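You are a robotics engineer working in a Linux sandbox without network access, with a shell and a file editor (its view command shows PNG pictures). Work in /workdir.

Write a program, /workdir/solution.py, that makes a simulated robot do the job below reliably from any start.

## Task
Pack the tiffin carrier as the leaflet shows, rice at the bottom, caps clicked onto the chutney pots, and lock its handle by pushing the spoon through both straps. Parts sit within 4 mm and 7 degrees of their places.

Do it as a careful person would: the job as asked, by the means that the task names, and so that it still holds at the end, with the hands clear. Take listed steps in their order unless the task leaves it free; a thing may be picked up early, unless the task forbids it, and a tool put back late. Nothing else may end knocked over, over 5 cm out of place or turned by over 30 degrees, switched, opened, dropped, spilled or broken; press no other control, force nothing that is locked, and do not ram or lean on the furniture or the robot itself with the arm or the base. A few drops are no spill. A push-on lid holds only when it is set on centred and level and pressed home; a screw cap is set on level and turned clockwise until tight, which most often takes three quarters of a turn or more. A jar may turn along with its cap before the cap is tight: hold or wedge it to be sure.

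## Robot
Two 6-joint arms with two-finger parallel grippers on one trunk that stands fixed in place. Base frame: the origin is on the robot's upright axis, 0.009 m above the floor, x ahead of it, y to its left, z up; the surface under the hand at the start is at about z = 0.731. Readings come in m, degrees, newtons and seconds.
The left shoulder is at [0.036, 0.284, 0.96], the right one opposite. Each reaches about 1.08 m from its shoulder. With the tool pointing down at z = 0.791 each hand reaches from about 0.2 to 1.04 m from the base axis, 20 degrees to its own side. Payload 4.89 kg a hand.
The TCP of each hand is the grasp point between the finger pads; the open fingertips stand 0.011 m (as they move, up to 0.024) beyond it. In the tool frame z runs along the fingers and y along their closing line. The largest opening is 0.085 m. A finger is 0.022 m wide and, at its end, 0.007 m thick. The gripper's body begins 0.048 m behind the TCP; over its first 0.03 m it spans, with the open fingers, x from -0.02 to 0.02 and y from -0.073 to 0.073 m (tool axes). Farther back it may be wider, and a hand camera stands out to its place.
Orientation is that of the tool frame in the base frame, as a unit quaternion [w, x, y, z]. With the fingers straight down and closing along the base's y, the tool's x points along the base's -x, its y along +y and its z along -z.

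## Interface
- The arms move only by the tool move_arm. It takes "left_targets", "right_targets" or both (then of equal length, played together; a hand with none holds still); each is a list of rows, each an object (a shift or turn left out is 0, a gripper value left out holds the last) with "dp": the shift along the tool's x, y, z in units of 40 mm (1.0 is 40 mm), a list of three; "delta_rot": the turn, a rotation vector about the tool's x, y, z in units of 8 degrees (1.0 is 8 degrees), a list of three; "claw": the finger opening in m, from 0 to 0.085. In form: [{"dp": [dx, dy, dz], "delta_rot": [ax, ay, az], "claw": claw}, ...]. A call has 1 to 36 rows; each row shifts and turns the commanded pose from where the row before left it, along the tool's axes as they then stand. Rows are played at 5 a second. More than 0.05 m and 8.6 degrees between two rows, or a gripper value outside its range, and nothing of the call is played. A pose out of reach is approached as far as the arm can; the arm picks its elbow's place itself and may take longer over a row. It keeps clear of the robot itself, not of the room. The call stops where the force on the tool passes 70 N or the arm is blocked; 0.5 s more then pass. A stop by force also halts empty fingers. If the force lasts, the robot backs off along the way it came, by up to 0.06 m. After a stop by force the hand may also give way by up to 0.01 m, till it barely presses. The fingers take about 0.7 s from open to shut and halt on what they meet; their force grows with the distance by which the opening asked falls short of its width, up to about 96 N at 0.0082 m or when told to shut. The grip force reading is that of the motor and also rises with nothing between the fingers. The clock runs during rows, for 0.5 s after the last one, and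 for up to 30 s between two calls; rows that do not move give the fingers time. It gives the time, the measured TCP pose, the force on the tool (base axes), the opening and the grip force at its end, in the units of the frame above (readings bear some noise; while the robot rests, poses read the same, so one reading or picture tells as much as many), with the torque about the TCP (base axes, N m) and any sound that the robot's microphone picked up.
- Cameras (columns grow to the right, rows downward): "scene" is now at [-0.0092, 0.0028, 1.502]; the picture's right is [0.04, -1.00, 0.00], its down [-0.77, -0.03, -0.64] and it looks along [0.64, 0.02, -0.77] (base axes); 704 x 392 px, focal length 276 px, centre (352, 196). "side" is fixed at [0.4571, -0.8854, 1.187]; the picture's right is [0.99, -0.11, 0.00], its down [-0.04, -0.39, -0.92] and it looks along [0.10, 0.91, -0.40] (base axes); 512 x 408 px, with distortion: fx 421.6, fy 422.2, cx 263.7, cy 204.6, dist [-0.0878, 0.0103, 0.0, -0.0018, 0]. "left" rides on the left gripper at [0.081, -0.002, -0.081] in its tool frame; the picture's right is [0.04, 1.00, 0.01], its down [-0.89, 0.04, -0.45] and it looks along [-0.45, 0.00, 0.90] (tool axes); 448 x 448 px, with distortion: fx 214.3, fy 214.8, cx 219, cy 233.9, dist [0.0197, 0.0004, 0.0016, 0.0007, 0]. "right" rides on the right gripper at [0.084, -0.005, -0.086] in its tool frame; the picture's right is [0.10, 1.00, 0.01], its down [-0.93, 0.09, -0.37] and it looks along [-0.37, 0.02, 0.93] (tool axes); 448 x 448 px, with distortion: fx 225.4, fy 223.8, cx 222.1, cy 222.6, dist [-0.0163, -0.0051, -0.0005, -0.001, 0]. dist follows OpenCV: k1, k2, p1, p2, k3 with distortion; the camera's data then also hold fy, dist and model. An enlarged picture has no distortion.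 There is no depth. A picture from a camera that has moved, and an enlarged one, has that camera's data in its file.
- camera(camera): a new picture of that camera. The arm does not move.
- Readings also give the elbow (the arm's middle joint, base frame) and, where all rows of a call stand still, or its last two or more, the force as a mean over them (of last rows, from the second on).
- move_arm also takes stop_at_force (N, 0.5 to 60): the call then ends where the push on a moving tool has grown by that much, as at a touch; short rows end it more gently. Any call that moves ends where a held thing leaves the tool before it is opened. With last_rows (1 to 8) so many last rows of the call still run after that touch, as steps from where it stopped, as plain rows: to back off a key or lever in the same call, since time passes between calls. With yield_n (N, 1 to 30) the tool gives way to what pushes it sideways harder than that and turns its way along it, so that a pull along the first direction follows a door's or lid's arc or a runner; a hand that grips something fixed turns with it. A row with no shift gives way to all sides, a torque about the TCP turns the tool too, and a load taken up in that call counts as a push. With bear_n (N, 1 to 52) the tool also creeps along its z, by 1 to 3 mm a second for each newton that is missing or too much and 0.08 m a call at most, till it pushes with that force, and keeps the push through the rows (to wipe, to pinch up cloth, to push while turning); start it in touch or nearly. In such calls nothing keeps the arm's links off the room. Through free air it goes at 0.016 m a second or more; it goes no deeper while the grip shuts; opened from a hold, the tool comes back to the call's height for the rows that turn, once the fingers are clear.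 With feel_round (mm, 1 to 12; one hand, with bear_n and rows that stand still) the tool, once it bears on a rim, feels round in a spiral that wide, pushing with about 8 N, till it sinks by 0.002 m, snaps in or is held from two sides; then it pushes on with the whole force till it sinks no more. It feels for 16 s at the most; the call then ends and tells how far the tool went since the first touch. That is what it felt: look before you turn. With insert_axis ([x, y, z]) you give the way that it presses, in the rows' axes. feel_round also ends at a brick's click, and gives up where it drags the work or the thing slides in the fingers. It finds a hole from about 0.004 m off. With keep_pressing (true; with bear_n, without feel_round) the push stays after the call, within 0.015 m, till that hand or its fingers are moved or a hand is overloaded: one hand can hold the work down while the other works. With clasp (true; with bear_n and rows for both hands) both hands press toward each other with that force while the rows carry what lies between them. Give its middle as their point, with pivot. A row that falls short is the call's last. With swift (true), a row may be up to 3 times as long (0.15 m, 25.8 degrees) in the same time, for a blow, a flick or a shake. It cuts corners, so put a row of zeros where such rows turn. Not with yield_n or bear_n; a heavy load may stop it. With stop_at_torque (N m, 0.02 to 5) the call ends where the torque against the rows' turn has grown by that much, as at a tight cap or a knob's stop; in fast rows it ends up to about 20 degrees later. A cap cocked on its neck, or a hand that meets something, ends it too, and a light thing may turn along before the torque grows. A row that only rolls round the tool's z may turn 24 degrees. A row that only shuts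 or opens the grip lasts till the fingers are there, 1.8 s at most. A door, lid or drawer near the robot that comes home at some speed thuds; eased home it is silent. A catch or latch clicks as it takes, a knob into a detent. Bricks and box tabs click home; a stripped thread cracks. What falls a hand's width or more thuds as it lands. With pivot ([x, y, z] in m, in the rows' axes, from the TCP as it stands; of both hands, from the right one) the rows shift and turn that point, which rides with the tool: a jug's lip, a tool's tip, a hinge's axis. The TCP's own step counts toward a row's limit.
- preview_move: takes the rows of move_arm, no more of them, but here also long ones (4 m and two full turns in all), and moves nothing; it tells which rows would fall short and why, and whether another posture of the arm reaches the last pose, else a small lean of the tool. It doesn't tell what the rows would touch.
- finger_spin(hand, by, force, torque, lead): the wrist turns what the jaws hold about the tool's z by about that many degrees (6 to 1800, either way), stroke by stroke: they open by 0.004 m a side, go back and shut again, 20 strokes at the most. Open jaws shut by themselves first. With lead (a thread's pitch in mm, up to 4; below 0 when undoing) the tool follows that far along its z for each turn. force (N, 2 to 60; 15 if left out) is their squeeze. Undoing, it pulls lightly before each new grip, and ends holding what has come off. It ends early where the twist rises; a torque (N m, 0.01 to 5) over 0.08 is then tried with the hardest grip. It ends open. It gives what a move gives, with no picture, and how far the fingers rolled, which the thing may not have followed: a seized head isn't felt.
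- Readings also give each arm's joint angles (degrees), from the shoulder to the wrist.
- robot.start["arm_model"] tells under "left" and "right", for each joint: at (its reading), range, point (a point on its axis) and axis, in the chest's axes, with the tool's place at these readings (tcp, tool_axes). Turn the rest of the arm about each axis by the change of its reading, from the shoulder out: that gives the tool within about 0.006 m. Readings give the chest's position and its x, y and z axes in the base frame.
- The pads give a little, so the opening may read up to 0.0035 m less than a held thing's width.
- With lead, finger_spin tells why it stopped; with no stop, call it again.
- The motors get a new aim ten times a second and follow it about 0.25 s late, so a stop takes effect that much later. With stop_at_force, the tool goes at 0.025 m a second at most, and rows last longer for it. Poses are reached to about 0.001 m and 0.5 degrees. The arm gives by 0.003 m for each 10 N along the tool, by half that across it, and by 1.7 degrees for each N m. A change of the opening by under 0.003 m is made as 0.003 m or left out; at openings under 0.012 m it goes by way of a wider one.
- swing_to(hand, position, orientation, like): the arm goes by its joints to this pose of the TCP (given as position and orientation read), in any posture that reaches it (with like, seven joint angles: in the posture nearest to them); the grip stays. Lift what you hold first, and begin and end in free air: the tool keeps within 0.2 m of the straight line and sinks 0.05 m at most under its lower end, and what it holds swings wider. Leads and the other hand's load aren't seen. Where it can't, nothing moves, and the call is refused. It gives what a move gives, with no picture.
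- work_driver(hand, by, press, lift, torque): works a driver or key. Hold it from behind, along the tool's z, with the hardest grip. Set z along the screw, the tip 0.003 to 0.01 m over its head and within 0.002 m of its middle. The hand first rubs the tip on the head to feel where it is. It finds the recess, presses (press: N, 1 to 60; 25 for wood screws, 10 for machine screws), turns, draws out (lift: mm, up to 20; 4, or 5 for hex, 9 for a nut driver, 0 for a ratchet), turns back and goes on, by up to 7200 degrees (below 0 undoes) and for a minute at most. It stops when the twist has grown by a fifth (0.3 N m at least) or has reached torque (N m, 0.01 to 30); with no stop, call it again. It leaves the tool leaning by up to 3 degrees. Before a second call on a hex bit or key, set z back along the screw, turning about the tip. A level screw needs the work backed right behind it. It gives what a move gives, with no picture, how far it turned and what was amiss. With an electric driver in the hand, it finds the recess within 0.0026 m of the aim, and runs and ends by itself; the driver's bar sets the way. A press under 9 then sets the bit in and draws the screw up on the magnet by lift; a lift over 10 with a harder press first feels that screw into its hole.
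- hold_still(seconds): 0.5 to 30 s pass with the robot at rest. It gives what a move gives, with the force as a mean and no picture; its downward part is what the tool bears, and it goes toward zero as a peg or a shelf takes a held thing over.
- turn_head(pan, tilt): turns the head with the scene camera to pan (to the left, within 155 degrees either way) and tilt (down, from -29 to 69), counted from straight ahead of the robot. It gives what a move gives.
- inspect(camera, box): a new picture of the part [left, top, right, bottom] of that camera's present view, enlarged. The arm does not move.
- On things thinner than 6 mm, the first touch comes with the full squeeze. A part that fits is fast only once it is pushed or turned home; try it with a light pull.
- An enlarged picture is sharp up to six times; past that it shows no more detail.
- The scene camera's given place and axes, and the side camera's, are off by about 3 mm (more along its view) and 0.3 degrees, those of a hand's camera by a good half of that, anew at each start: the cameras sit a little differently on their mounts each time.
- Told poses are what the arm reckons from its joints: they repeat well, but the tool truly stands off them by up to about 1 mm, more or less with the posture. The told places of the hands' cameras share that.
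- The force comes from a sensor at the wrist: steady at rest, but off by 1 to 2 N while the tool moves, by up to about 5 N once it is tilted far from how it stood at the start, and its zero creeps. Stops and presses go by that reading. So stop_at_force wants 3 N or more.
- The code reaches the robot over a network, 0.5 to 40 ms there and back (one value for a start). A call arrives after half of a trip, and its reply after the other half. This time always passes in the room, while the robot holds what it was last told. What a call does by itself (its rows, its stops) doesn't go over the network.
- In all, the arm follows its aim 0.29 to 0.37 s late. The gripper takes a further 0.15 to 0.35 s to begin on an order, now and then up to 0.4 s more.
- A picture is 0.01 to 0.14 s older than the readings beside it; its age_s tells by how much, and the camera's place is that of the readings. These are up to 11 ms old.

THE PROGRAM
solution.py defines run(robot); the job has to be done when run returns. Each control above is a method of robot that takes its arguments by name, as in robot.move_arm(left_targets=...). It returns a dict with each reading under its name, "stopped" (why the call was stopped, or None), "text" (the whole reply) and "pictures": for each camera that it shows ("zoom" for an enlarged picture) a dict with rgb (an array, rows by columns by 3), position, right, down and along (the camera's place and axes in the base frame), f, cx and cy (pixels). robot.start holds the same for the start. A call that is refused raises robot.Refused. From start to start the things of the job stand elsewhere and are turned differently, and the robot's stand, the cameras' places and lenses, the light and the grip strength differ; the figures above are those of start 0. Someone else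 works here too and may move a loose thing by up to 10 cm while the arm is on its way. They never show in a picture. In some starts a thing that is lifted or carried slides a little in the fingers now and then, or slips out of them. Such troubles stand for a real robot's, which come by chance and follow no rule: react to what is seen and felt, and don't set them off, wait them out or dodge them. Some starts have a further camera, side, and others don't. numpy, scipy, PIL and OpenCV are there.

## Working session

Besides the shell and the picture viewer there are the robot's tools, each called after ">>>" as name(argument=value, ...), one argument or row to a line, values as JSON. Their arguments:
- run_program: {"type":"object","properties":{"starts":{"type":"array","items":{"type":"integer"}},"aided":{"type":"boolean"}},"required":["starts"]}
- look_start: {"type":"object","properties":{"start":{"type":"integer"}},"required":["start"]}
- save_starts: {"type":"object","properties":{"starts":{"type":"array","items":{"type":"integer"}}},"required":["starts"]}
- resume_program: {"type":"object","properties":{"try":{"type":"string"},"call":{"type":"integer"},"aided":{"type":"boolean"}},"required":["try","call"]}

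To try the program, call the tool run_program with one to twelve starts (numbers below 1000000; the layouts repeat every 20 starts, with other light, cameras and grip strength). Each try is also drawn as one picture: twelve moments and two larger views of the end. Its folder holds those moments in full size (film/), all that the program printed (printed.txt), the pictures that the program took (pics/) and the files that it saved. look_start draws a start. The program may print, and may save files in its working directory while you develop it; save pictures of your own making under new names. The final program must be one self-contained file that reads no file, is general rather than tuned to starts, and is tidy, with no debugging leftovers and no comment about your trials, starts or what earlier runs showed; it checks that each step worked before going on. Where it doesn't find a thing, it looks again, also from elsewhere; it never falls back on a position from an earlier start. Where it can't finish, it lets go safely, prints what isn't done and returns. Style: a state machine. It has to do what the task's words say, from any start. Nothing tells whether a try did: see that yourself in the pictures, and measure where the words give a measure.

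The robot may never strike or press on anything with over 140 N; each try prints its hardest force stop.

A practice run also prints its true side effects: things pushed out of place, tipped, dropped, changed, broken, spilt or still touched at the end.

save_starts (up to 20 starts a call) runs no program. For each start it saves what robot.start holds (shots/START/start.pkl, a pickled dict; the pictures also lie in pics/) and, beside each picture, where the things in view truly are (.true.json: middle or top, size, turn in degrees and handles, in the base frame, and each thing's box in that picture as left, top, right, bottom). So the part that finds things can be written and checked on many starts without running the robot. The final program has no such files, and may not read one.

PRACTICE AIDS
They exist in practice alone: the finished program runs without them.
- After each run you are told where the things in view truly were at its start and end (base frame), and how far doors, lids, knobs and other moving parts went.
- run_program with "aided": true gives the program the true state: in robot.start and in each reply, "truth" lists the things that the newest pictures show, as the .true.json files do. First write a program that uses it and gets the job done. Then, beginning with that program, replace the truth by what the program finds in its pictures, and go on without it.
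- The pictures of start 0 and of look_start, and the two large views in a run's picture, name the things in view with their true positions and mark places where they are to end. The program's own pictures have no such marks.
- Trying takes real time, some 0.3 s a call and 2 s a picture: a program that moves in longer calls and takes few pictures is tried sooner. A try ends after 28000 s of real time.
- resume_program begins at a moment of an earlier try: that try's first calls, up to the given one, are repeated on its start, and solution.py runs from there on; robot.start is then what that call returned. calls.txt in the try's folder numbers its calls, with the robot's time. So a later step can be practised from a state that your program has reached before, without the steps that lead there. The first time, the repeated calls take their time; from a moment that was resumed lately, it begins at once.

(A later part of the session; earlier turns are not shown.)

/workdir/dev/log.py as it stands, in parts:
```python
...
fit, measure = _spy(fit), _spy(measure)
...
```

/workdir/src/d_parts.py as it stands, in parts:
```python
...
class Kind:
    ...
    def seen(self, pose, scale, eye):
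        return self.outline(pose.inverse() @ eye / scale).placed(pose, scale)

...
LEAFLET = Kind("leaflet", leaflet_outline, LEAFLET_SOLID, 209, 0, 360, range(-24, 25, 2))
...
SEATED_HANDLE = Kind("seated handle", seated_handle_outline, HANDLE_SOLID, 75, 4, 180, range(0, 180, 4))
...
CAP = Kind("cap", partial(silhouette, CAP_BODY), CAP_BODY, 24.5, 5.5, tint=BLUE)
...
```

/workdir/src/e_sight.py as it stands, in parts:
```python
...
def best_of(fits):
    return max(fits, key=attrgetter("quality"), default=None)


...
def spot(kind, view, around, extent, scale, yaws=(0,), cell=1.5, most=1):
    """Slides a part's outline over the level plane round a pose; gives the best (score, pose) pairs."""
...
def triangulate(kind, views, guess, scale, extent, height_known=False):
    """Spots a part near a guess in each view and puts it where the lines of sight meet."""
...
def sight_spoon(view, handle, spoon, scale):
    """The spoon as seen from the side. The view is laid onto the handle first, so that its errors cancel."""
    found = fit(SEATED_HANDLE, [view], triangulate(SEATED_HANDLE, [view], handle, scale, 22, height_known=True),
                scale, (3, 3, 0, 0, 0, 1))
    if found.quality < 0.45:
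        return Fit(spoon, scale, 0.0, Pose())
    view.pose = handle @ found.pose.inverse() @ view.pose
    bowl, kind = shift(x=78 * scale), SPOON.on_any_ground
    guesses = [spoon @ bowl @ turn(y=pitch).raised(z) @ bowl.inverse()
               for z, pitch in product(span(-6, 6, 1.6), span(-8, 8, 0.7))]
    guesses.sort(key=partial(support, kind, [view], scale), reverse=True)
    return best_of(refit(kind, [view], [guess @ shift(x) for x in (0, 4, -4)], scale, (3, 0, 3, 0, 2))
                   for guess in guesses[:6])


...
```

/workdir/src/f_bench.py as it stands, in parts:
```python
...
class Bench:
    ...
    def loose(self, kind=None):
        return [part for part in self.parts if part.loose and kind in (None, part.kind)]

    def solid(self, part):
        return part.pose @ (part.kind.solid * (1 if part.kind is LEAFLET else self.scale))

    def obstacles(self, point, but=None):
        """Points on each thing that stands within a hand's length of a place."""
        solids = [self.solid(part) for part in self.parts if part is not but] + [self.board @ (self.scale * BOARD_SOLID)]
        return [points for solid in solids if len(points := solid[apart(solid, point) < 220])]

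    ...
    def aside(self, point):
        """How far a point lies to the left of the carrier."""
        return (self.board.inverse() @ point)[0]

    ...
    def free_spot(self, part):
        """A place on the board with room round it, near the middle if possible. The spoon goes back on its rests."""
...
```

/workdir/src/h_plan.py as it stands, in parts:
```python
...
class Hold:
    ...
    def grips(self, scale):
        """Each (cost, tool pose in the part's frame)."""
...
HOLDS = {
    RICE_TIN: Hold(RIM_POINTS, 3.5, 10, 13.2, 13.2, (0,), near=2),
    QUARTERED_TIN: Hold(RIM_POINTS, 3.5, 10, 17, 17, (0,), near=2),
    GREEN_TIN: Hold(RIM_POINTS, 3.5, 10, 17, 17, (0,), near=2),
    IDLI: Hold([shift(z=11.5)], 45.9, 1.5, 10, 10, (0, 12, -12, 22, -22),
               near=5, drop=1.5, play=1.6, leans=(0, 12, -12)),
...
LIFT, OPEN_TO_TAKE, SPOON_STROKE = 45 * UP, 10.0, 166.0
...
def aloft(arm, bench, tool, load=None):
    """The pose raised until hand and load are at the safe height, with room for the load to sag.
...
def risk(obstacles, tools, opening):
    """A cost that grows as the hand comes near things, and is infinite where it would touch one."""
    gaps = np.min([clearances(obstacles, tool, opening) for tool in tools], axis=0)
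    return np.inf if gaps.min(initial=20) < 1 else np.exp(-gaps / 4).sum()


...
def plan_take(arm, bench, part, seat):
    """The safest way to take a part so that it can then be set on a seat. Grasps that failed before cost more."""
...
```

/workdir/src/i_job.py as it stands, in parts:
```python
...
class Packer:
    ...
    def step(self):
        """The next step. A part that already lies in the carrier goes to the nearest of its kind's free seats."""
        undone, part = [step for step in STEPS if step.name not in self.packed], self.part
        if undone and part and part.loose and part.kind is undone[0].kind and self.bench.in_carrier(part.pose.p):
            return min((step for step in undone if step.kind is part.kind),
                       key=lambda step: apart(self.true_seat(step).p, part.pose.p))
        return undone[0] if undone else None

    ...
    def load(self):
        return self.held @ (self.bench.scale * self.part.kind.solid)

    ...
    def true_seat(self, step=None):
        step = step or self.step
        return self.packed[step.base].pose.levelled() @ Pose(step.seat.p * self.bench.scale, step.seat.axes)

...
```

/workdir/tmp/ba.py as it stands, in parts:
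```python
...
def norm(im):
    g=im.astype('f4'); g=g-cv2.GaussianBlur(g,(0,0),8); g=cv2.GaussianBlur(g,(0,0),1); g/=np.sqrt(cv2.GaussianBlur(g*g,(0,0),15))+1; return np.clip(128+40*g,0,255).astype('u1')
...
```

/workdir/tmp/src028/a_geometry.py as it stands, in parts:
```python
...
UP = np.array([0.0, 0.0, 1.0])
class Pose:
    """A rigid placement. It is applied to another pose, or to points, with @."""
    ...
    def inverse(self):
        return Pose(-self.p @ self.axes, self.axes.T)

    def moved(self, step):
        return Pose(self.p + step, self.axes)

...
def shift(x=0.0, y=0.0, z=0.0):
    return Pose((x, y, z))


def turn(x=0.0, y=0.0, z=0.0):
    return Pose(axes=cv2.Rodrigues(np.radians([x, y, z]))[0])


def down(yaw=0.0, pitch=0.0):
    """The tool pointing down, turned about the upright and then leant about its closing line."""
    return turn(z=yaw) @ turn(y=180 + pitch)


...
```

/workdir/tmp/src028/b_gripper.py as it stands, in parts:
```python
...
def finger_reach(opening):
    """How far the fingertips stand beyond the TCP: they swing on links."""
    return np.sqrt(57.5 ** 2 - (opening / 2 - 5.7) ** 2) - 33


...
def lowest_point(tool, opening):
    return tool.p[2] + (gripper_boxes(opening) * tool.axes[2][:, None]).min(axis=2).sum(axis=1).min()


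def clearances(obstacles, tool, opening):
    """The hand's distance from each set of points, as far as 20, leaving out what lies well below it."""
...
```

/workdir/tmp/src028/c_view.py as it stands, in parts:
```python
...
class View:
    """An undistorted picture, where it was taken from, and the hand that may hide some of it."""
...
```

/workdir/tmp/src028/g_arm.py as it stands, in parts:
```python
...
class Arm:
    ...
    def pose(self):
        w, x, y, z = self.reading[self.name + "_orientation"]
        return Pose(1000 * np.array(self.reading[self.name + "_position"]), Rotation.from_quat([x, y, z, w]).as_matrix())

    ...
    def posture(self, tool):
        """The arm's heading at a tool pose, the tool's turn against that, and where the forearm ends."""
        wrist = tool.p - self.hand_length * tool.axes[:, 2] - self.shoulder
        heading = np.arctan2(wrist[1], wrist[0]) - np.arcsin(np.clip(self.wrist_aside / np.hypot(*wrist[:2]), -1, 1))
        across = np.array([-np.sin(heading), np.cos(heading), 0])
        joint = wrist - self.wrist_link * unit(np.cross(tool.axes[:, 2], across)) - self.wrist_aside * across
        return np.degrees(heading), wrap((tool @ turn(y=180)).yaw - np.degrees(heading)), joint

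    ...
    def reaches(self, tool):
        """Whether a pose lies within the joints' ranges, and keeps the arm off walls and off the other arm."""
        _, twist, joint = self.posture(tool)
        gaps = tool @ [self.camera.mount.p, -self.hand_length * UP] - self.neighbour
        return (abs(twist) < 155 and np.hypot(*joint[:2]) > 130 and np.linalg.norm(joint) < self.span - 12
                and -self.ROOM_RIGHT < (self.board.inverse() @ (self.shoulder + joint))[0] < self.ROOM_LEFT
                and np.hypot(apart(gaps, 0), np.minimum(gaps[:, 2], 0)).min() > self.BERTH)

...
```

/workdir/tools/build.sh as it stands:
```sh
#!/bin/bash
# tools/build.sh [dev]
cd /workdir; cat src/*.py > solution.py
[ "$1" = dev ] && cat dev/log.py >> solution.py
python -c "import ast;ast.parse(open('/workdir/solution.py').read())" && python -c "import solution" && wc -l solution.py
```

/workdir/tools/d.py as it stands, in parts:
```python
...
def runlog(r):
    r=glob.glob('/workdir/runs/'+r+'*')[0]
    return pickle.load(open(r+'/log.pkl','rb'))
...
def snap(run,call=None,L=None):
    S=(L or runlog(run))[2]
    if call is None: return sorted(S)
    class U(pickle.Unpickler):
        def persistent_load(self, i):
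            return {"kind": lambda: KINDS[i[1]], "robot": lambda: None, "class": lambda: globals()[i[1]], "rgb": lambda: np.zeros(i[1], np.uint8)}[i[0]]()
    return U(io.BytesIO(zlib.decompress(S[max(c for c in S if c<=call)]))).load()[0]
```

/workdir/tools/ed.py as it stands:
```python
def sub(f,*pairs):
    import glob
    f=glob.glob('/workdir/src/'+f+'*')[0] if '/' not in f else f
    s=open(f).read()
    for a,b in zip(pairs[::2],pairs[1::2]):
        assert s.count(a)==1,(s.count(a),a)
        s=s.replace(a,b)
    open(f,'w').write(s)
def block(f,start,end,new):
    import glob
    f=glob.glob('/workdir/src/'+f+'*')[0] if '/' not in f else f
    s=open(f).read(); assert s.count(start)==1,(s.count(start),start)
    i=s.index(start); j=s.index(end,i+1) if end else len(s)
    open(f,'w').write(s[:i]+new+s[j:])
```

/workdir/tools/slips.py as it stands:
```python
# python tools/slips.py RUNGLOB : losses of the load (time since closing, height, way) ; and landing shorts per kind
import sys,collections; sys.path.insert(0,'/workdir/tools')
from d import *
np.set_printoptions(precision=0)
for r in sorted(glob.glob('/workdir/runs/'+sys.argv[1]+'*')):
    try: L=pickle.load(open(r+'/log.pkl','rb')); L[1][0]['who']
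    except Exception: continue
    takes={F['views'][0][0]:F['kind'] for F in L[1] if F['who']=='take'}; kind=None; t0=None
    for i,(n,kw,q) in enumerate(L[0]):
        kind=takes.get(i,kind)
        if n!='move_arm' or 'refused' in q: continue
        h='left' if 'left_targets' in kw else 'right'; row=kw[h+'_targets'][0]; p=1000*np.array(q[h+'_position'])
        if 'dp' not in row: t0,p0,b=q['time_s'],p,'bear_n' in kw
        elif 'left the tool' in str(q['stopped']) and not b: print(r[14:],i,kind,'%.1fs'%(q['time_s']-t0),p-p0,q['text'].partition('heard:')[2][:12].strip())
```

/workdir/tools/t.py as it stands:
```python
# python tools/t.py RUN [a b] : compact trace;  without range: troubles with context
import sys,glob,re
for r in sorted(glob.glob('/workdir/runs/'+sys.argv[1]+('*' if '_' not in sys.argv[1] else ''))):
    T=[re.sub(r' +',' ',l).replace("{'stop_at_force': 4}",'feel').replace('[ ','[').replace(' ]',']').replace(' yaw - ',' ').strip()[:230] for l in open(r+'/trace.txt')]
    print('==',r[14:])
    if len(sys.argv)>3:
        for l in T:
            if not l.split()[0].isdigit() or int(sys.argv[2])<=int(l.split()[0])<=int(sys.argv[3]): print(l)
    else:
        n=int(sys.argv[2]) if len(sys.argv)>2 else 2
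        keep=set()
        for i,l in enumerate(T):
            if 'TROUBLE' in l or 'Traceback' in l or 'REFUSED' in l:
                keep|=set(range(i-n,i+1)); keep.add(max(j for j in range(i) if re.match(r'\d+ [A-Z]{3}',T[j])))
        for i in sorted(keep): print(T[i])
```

```bash
cd /workdir && python tools/t.py 028_start29 440 500 | cut -c1-200 | head -70; cat > tmp/p3.py <<'E'
import sys,time; sys.path.insert(0,'/workdir/tools')
from d import *
L=runlog('028_start29'); print(snap('',None,L)[-12:])
P=snap('',470,L)
b=P.bench; part=[p for p in b.loose(CAP) if p.pose.p[0]>880][0]; print(part.pose.p,part.pose.tilt,part.pose.axes[:,2], b.board.p,b.board.yaw, b.safe_height,b.table)
print([ (p.pose.p,p.pose.yaw) for p in b.parts if p.kind is LEAFLET])
hold=HOLDS[CAP];s=b.scale
obs=b.obstacles(part.pose.p,part)
for arm in P.arms:
  for cost,grip in hold.grips(s):
    out=''
    for yaw in range(0,360,15):
        g=part.pose@turn(z=yaw)@grip
        floor=min(b.table,b.solid(part)[:,2].min())
        c='f' if lowest_point(g,hold.width*s)<=floor+1 else 'r' if not arm.reaches(g) else 'h' if not arm.reaches(g.moved(LIFT)) else str(np.argmin(clearances(obs,g,hold.width*s+10))) if risk(obs,[g],hold.width*s+10)==np.inf else 't' if not arm.reaches(aloft(arm,b,g.moved(LIFT),grip.inverse()@(s*CAP.solid))) else '.'
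        out+=c
    print(arm.name[0],'%.2f'%cost,out)
print([len(o) for o in obs])
E
python tmp/p3.py
```

```text
== 028_start29
440 r {'stop_at_force': 3} [836.3 -46.7 910.1] F [-0.6, 1.2, 0.8] w 0.0 g 21.3 TOUCH
441 r {'bear_n': 20} [837. -46.5 909.2] F [-2.6, 0.1, 20.5] w 0.0 g 20.7
442 r {'bear_n': 35} [837.3 -46.5 908.1] F [-3.3, -0.4, 35.6] w 0.0 g 20.6 ['heard: snap']
449 #154 remeasure green tin q 0.80 [802.4 -42.1 846.] d [-0.6 0.1 0.1] yaw 83.8 tilt 0.0 | err [-0.6 -0.1 -0.] yaw -0.2 tilt* 0
449 #155 remeasure straps q 0.76 [802.6 -40.7 751.8] d [0.3 0.9 0.] yaw 84.0 tilt 0.0
449 LOOK cap 2 right
454 #156 remeasure cap q 0.57 [924.9 -52.8 741.9] d [0.5 -0.1 -2.5] yaw 0.0 tilt 0.0 | err [-0.1 0.2 -3.1] tilt* 14
454 #157 look cap q 0.78 [922.8 -52.6 746.8] d [-0.1 -0. -5.] yaw -4.5 tilt 15.3 | err [-0.6 0.4 1.6] tilt* 14
454 !! TROUBLE it isn't where it was last seen
454 RECOVER cap 2
454 LOOK cap 2 left
459 #158 remeasure cap q 0.70 [924.2 -52.7 745.1] d [-0.1 0.4 0.5] yaw -4.5 tilt 0.0 | err [-0.8 0.3 0.1] tilt* 14
459 #159 look cap q 0.89 [922.7 -52.7 744.9] d [-0.1 -0.2 -2.] yaw -4.4 tilt 14.3 | err [-0.8 0.2 -0.3] tilt* 14
459 PLAN cap 2
459 !! TROUBLE no hand can get at it
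459 RECOVER cap 2
459 LOOK cap 2 right
464 #160 remeasure cap q 0.60 [924. -52.8 745.3] d [-0.4 -0.2 1.3] yaw -4.4 tilt 0.0 | err [-1. 0.2 0.3] tilt* 14
464 #161 look cap q 0.88 [922.8 -52.7 745.1] d [0.1 0. 0.3] yaw -7.9 tilt 14.1 | err [-0.8 0. -0.1] tilt* 14
464 PLAN cap 2
464 !! TROUBLE no hand can get at it
464 RECOVER cap 2
464 LOOK cap 2 right
468 #162 remeasure cap q 0.65 [924.1 -53. 745.4] d [-0.2 -0.3 0.4] yaw -7.9 tilt 0.0 | err [-0.9 -0. 0.4] tilt* 14
468 #163 look cap q 0.80 [922.8 -53. 745.8] d [0. -0.3 0.6] yaw -7.5 tilt 12.3 | err [-0.9 0. 0.6] tilt* 14
468 PLAN cap 2
468 !! TROUBLE no hand can get at it
468 RECOVER cap 2
468 LOOK cap 2 right
473 #164 remeasure cap q 0.68 [924.3 -52.8 745.5] d [-0. 0.2 -0.8] yaw -7.5 tilt 0.0 | err [-0.7 0.2 0.5] tilt* 14
473 #165 look cap q 0.85 [922.8 -53. 745.1] d [0. -0. -0.7] yaw -7.0 tilt 13.6 | err [-0.8 0.1 -0.1] tilt* 14
473 PLAN cap 2
473 !! TROUBLE no hand can get at it
473 RECOVER cap 2
473 LOOK cap 2 right
478 #166 remeasure cap q 0.60 [923.8 -53. 744.9] d [-0.1 0.1 -0.2] yaw -7.0 tilt 0.0 | err [-1.2 0. -0.1] tilt* 14
478 #167 look cap q 0.91 [922.7 -52.9 745.3] d [-0.2 0.2 0.2] yaw -5.7 tilt 14.0 | err [-0.9 -0.1 0.1] tilt* 14
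478 PLAN cap 2
478 !! TROUBLE no hand can get at it
478 RECOVER cap 2
478 LOOK cap 2 right
482 #168 remeasure cap q 0.64 [924.2 -52.9 745.7] d [0.1 -0. 0.6] yaw -5.7 tilt 0.0 | err [-0.8 0.1 0.7] tilt* 14
482 #169 look cap q 0.89 [922.7 -52.8 745.7] d [0.1 0.1 0.5] yaw -5.8 tilt 14.2 | err [-0.8 0. 0.6] tilt* 14
482 PLAN cap 2
482 !! TROUBLE no hand can get at it
482 RECOVER cap 2
482 LOOK cap 2 right
487 #170 remeasure cap q 0.69 [924.2 -53.1 745.3] d [-0. 0.2 0.6] yaw -5.8 tilt 0.0 | err [-0.8 -0.1 0.3] tilt* 14
487 #171 look cap q 0.87 [922.8 -53.3 744.7] d [0. -0.5 -1.] yaw -5.5 tilt 13.5 | err [-0.9 -0.2 -0.5] tilt* 14
487 PLAN cap 2
487 !! TROUBLE no hand can get at it
487 RECOVER cap 2
487 LOOK cap 2 right
492 #172 remeasure cap q 0.59 [923.8 -52.8 745.5] d [0.4 0.2 -0.8] yaw -5.5 tilt 0.0 | err [-1.2 0.2 0.5] tilt* 14
492 #173 look cap q 0.89 [922.5 -52.7 745.5] d [-0.2 0.7 0.8] yaw -5.6 tilt 14.3 | err [-1. 0.1 0.3] tilt* 14
492 PLAN cap 2
492 !! TROUBLE no hand can get at it
492 RECOVER cap 2
492 LOOK cap 2 right
496 #174 remeasure cap q 0.65 [924.1 -52.8 745.2] d [0. -0.2 -0.1] yaw -5.6 tilt 0.0 | err [-0.9 0.2 0.2] tilt* 14
496 #175 look cap q 0.83 [922.7 -52.9 745.5] d [0.2 -0.2 0.] yaw -5.3 tilt 13.5 | err [-0.9 0.2 0.3] tilt* 14
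496 PLAN cap 2
496 !! TROUBLE no hand can get at it
496 RECOVER cap 2
496 LOOK cap 2 right
500 #176 remeasure cap q 0.68 [924.2 -52.7 746.4] d [0. 0.1 0.3] yaw -5.3 tilt 0.0 | err [-0.8 0.3 1.4] tilt* 14
500 #177 look cap q 0.87 [922.7 -52.9 745.7] d [-0. -0. 0.2] yaw -5.1 tilt 13.9 | err [-0.9 0.1 0.6] tilt* 14
500 PLAN cap 2
500 !! TROUBLE no hand can get at it
[449, 454, 459, 464, 468, 473, 478, 482, 487, 492, 496, 500]
[922.82 -53.   745.77] 12.254793717654735 [0.21 0.01 0.98] [802.1  -41.   751.84] 84.5370226907561 952.7373271017428 739.7247098811812
[(array([ 970.9 , -102.22,  751.84]), np.float64(-4.912399120161919))]
l 0.00 rrrrrrrrrrrrrrrrrrrrrrrr
l 0.25 rrrrrrrrrrrrrrrrrrrrrrrr
l 0.25 rrrrrrrrrrrrrrrrrrrrrrrr
l 0.50 rrrrrrrrrrrrrrrrrrrrrrrr
l 0.50 rrrrrrrrrrrrrrrrrrrrrrrr
l 0.45 rrrrrrrrrrrrrrrrrrrrrrrr
l 0.70 rrrrrrrrrrrrrrrrrrrrrrrr
l 0.70 rrrrrrrrrrrrrrrrrrrrrrrr
l 0.95 rrrrrrrrrrrrrrrrrrrrrrrr
l 0.95 rrrrrrrrrrrrrrrrrrrrrrrr
r 0.00 rrrrrrrrrrrrrrrrrrrrrrrr
r 0.25 rrrrrrrrrrrrrrrrrrrrrrrr
r 0.25 rrrrrrrrrrrrrrrrrrrrrrrr
r 0.50 rrrrrrrrrrrrrrrrrrrrrrrr
r 0.50 rrrrrrrrrrrrrrrrrrrrrrrr
r 0.45 rrrrrrrrrrrrrrrrrrrrrrrr
r 0.70 rrrrrrrrrrrrrrrrrrrrrrrr
r 0.70 rrrrrrrrrrrrrrrrrrrrrrrr
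r 0.95 rrrrrrrrrrrrrrrrrrrrrrrr
r 0.95 rrrrrrrrrrrrrrrrrrrrrrrr
[1078, 1054, 207, 1037, 1037, 1037, 180, 240, 63, 480, 480, 480, 240, 480, 1703]
```

```bash
cd /workdir && ls runs/028_start29* | head -20; ls runs/028_start29*/film | head -20; python tools/slips.py '02[478]*' | tail -30
```

```text
calls.txt
film
film.png
log.pkl
pics
printed.txt
solution.py
trace.txt
00_0s.png
01_37s.png
02_81s.png
03_107s.png
04_158s.png
05_225s.png
06_312s.png
07_434s.png
08_610s.png
09_717s.png
10_846s.png
11_972s.png
024_start2 169 idli 8.0s [ -14. -303.  204.] thud, thud
024_start9 109 rice tin 106.0s [ 127. -272.  217.] thud
stoppe
027_start2 67 rice tin 2.6s [-0. -0. 45.] 
027_start2 119 quartered tin 4.4s [  0.   0. 138.] 
027_start9 319 pot 4.7s [  0.   1. 203.] thud
stoppe
028_start26 630 spoon 1.5s [-0.  0. 24.] 
028_start29 401 cap 8.2s [-20. 342. 223.] thud
stoppe
028_start43 343 pot 4.8s [ -0.   0. 191.] thud
stoppe
028_start43 615 spoon 2.5s [ 0. -0. 45.] 
028_start43 805 spoon 5.3s [ -0.  -1. 226.] thud
stoppe
```

```bash
cd /workdir && cat > tmp/p3.py <<'E'
import sys,time; sys.path.insert(0,'/workdir/tools')
from d import *
L=runlog('028_start29')
P=snap('',470,L)
b=P.bench; part=[p for p in b.loose(CAP) if p.pose.p[0]>880][0]
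hold=HOLDS[CAP];s=b.scale
obs=b.obstacles(part.pose.p,part)
arm=P.arms[1]; print(arm.span,arm.hand_length,arm.shoulder, np.linalg.norm(arm.posture(down().moved(part.pose.p+UP*20))[2]))
for pitch in (0,16,30,45,60,-16,-30,-45,-60):
    lean=np.radians(abs(pitch)); a=6
    bite=min(6*s,(6*s-(11-a)*np.sin(lean))/np.cos(lean))
    grip=shift(z=8.5*s)@down(0,pitch)@shift(a*np.sign(pitch),0,bite-finger_reach(hold.width*s))
    out=''
    for yaw in range(0,360,15):
        g=part.pose@turn(z=yaw)@grip
        floor=min(b.table,b.solid(part)[:,2].min())
        c='f' if lowest_point(g,hold.width*s)<=floor+1 else 'r' if not arm.reaches(g) else 'h' if not arm.reaches(g.moved(LIFT)) else '%X'%(np.argmin(clearances(obs,g,hold.width*s+10))) if risk(obs,[g],hold.width*s+10)==np.inf else 't' if not arm.reaches(aloft(arm,b,g.moved(LIFT),grip.inverse()@(s*CAP.solid))) else '.'
        out+=c
    print('%4d'%pitch,out, '%.1f'%lowest_point(grip,50))
print([len(o) for o in obs])
E
python tmp/p3.py; python - <<'E'
import cv2
im=cv2.imread([f for f in __import__('glob').glob('/workdir/runs/028_start29*/film/11*')][0]); print(im.shape); cv2.imwrite('/workdir/tmp/a.png',im)
E
```

```text
816.9641222133673 242.02939999999995 [  59.8 -420.3  960. ] 829.7584592666667
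   0 rrrrrrrrrrrrrrrrrrrrrrrr 2.3
  16 rrrrrrrrrrrrrrrrrrrrrrrr 2.3
  30 rrrrrrrrrrr4rrrr43rrrrrr 2.3
  45 rrrrrrrrrr004rr3331rrrrr 2.4
  60 ffffrrrrrr003rr0331rrrff 2.5
 -16 rrrrrrrrrrrrrrrrrrrrrrrr 2.3
 -30 440443rrrrrrrrrrrrrrrrr4 2.3
 -45 3003331rffffffffffrrrr00 2.4
 -60 000ffffffffffffffffffff0 -28.0
[1078, 1054, 207, 1037, 1037, 1037, 180, 240, 63, 480, 480, 480, 240, 480, 1703]
(400, 640, 3)
```

View /workdir/tmp/a.png

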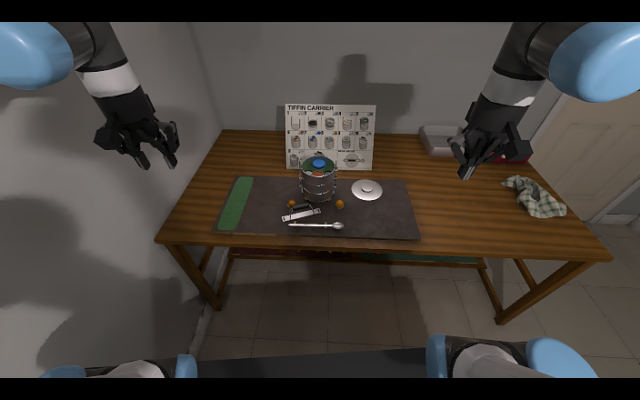

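```bash
cd /workdir && python tools/t.py 030 | head -5; cat > tmp/q1.py <<'E'
import sys; sys.path.insert(0,'/workdir/tools')
from d import *
for r in ('030','031'):
    L=runlog(r)
    for n,F in enumerate(L[1]):
        if F['who']=='measure_spoon':
            p=dict(L[0][F['views'][0][0]][2]['pictures']['zoom']); p['rgb']=cv2.imdecode(p['rgb'],1)[...,::-1].copy(); v=View(p,Pose()); h=Pose(*F['handle']); s=F['scale']
            f=fit(SEATED_HANDLE,[v],triangulate(SEATED_HANDLE,[v],h,s,22,height_known=True),s,(3,3,0,0,0,1))
            print(r,n,'%.2f'%f.quality,f.pose.p-h.p,'%.2f'%(f.pose.yaw-h.yaw))
E
python tmp/q1.py; tools/build.sh dev
```

```text
== 030_start20
030 12 0.75 [-2.26 -3.64 -0.  ] -0.06
030 19 0.77 [-2.24 -3.6  -0.  ] -0.06
030 26 0.71 [-2.23 -3.58 -0.  ] -0.08
030 33 0.71 [-2.2  -3.54 -0.  ] -0.09
030 40 0.67 [-2.27 -3.56 -0.  ] -0.08
030 41 0.41 [12.19 -5.41  0.  ] -0.15
031 16 0.69 [ 8.74 -2.72  0.  ] 0.01
031 23 0.70 [ 8.78 -2.47  0.  ] -0.02
031 30 0.66 [ 8.77 -2.41  0.  ] -0.07
031 37 0.62 [ 8.67 -2.1   0.  ] 0.03
1852 solution.py
```

```bash
cd /workdir && python - <<'E'
import sys; sys.path.insert(0,'tools')
from ed import *
sub('e_','''    found = fit(SEATED_HANDLE, [view], triangulate(SEATED_HANDLE, [view], handle, scale, 22, height_known=True),
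                scale, (3, 3, 0, 0, 0, 1))
''','''    found = best_of(fit(SEATED_HANDLE, [view], pose, scale, (3, 3, 0, 0, 0, 1))
                    for _, pose in spot(SEATED_HANDLE, view, handle, (22, 22), scale, cell=1.0, most=4))
''')
E
sed -i 's/f=fit(SEATED_HANDLE,\[v\].*/f=best_of(fit(SEATED_HANDLE,[v],p,s,(3,3,0,0,0,1)) for _,p in spot(SEATED_HANDLE,v,h,(22,22),s,cell=1.0,most=4))/' tmp/q1.py; python tmp/q1.py; tools/build.sh dev
```

```text
030 12 0.75 [-2.26 -3.64  0.  ] -0.06
030 19 0.77 [-2.24 -3.6   0.  ] -0.06
030 26 0.71 [-2.23 -3.57  0.  ] -0.08
030 33 0.71 [-2.2  -3.54  0.  ] -0.09
030 40 0.66 [-2.27 -3.56  0.  ] -0.08
030 41 0.65 [-2.29 -3.65  0.  ] -0.10
031 16 0.69 [ 8.74 -2.72  0.  ] 0.01
031 23 0.70 [ 8.78 -2.47  0.  ] -0.01
031 30 0.66 [ 8.78 -2.41  0.  ] -0.07
031 37 0.62 [ 8.67 -2.1   0.  ] 0.03
1852 solution.py
```

```bash
cd /workdir && cat > tmp/mc.py <<'E'
import sys,time,copy; sys.path.insert(0,'/workdir/tools')
from d import *
rng=np.random.default_rng(1)
import collections
res=collections.defaultdict(collections.Counter)
for r in sorted(glob.glob('/workdir/runs/028_start2*')):
    L=pickle.load(open(r+'/log.pkl','rb')); seen=set()
    for c in snap('',None,L):
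        P=snap('',c,L)
        if not P.held or P.step.name in seen or P.step.name in ('idli 2','idli 3','pot 1','cap 1','laddu 1','spoon'): continue
        seen.add(P.step.name); b=P.bench; part=P.part; home=part.pose
        for k in range(3):
            for _ in range(200):
                t=rng.random(); p=home.p+(b.board.p-home.p)*t+rng.normal(0,40,3); p[2]=b.board.p[2]
                part.pose=turn(z=home.yaw+rng.normal(0,15)).moved(p)
                mine=b.solid(part)[::5]
                if all(np.min(np.linalg.norm(b.solid(o)[::3,None,:2]-mine[None,:,:2],axis=2))>6 for o in b.parts if o is not part): break
            t0=time.time(); out='none'
            arms=[a for a in P.arms if a.side*b.aside(p)>-200]
            for nm,seat in (('direct',P.true_seat()),('aside',b.free_spot(part))):
                if any(plan_take(a,b,part,seat) for a in arms): out=nm; break
            res[part.kind.name][out]+=1
            if out=='none': print(r[-2:],c,P.step.name,(b.board.inverse()@p)[:2],'yaw %.0f'%part.pose.yaw,'%.1fs'%(time.time()-t0),flush=True)
for k,v in res.items(): print(k,dict(v))
E
nohup python tmp/mc.py > tmp/mc.txt 2>&1 &
```

```text
(no output)
```

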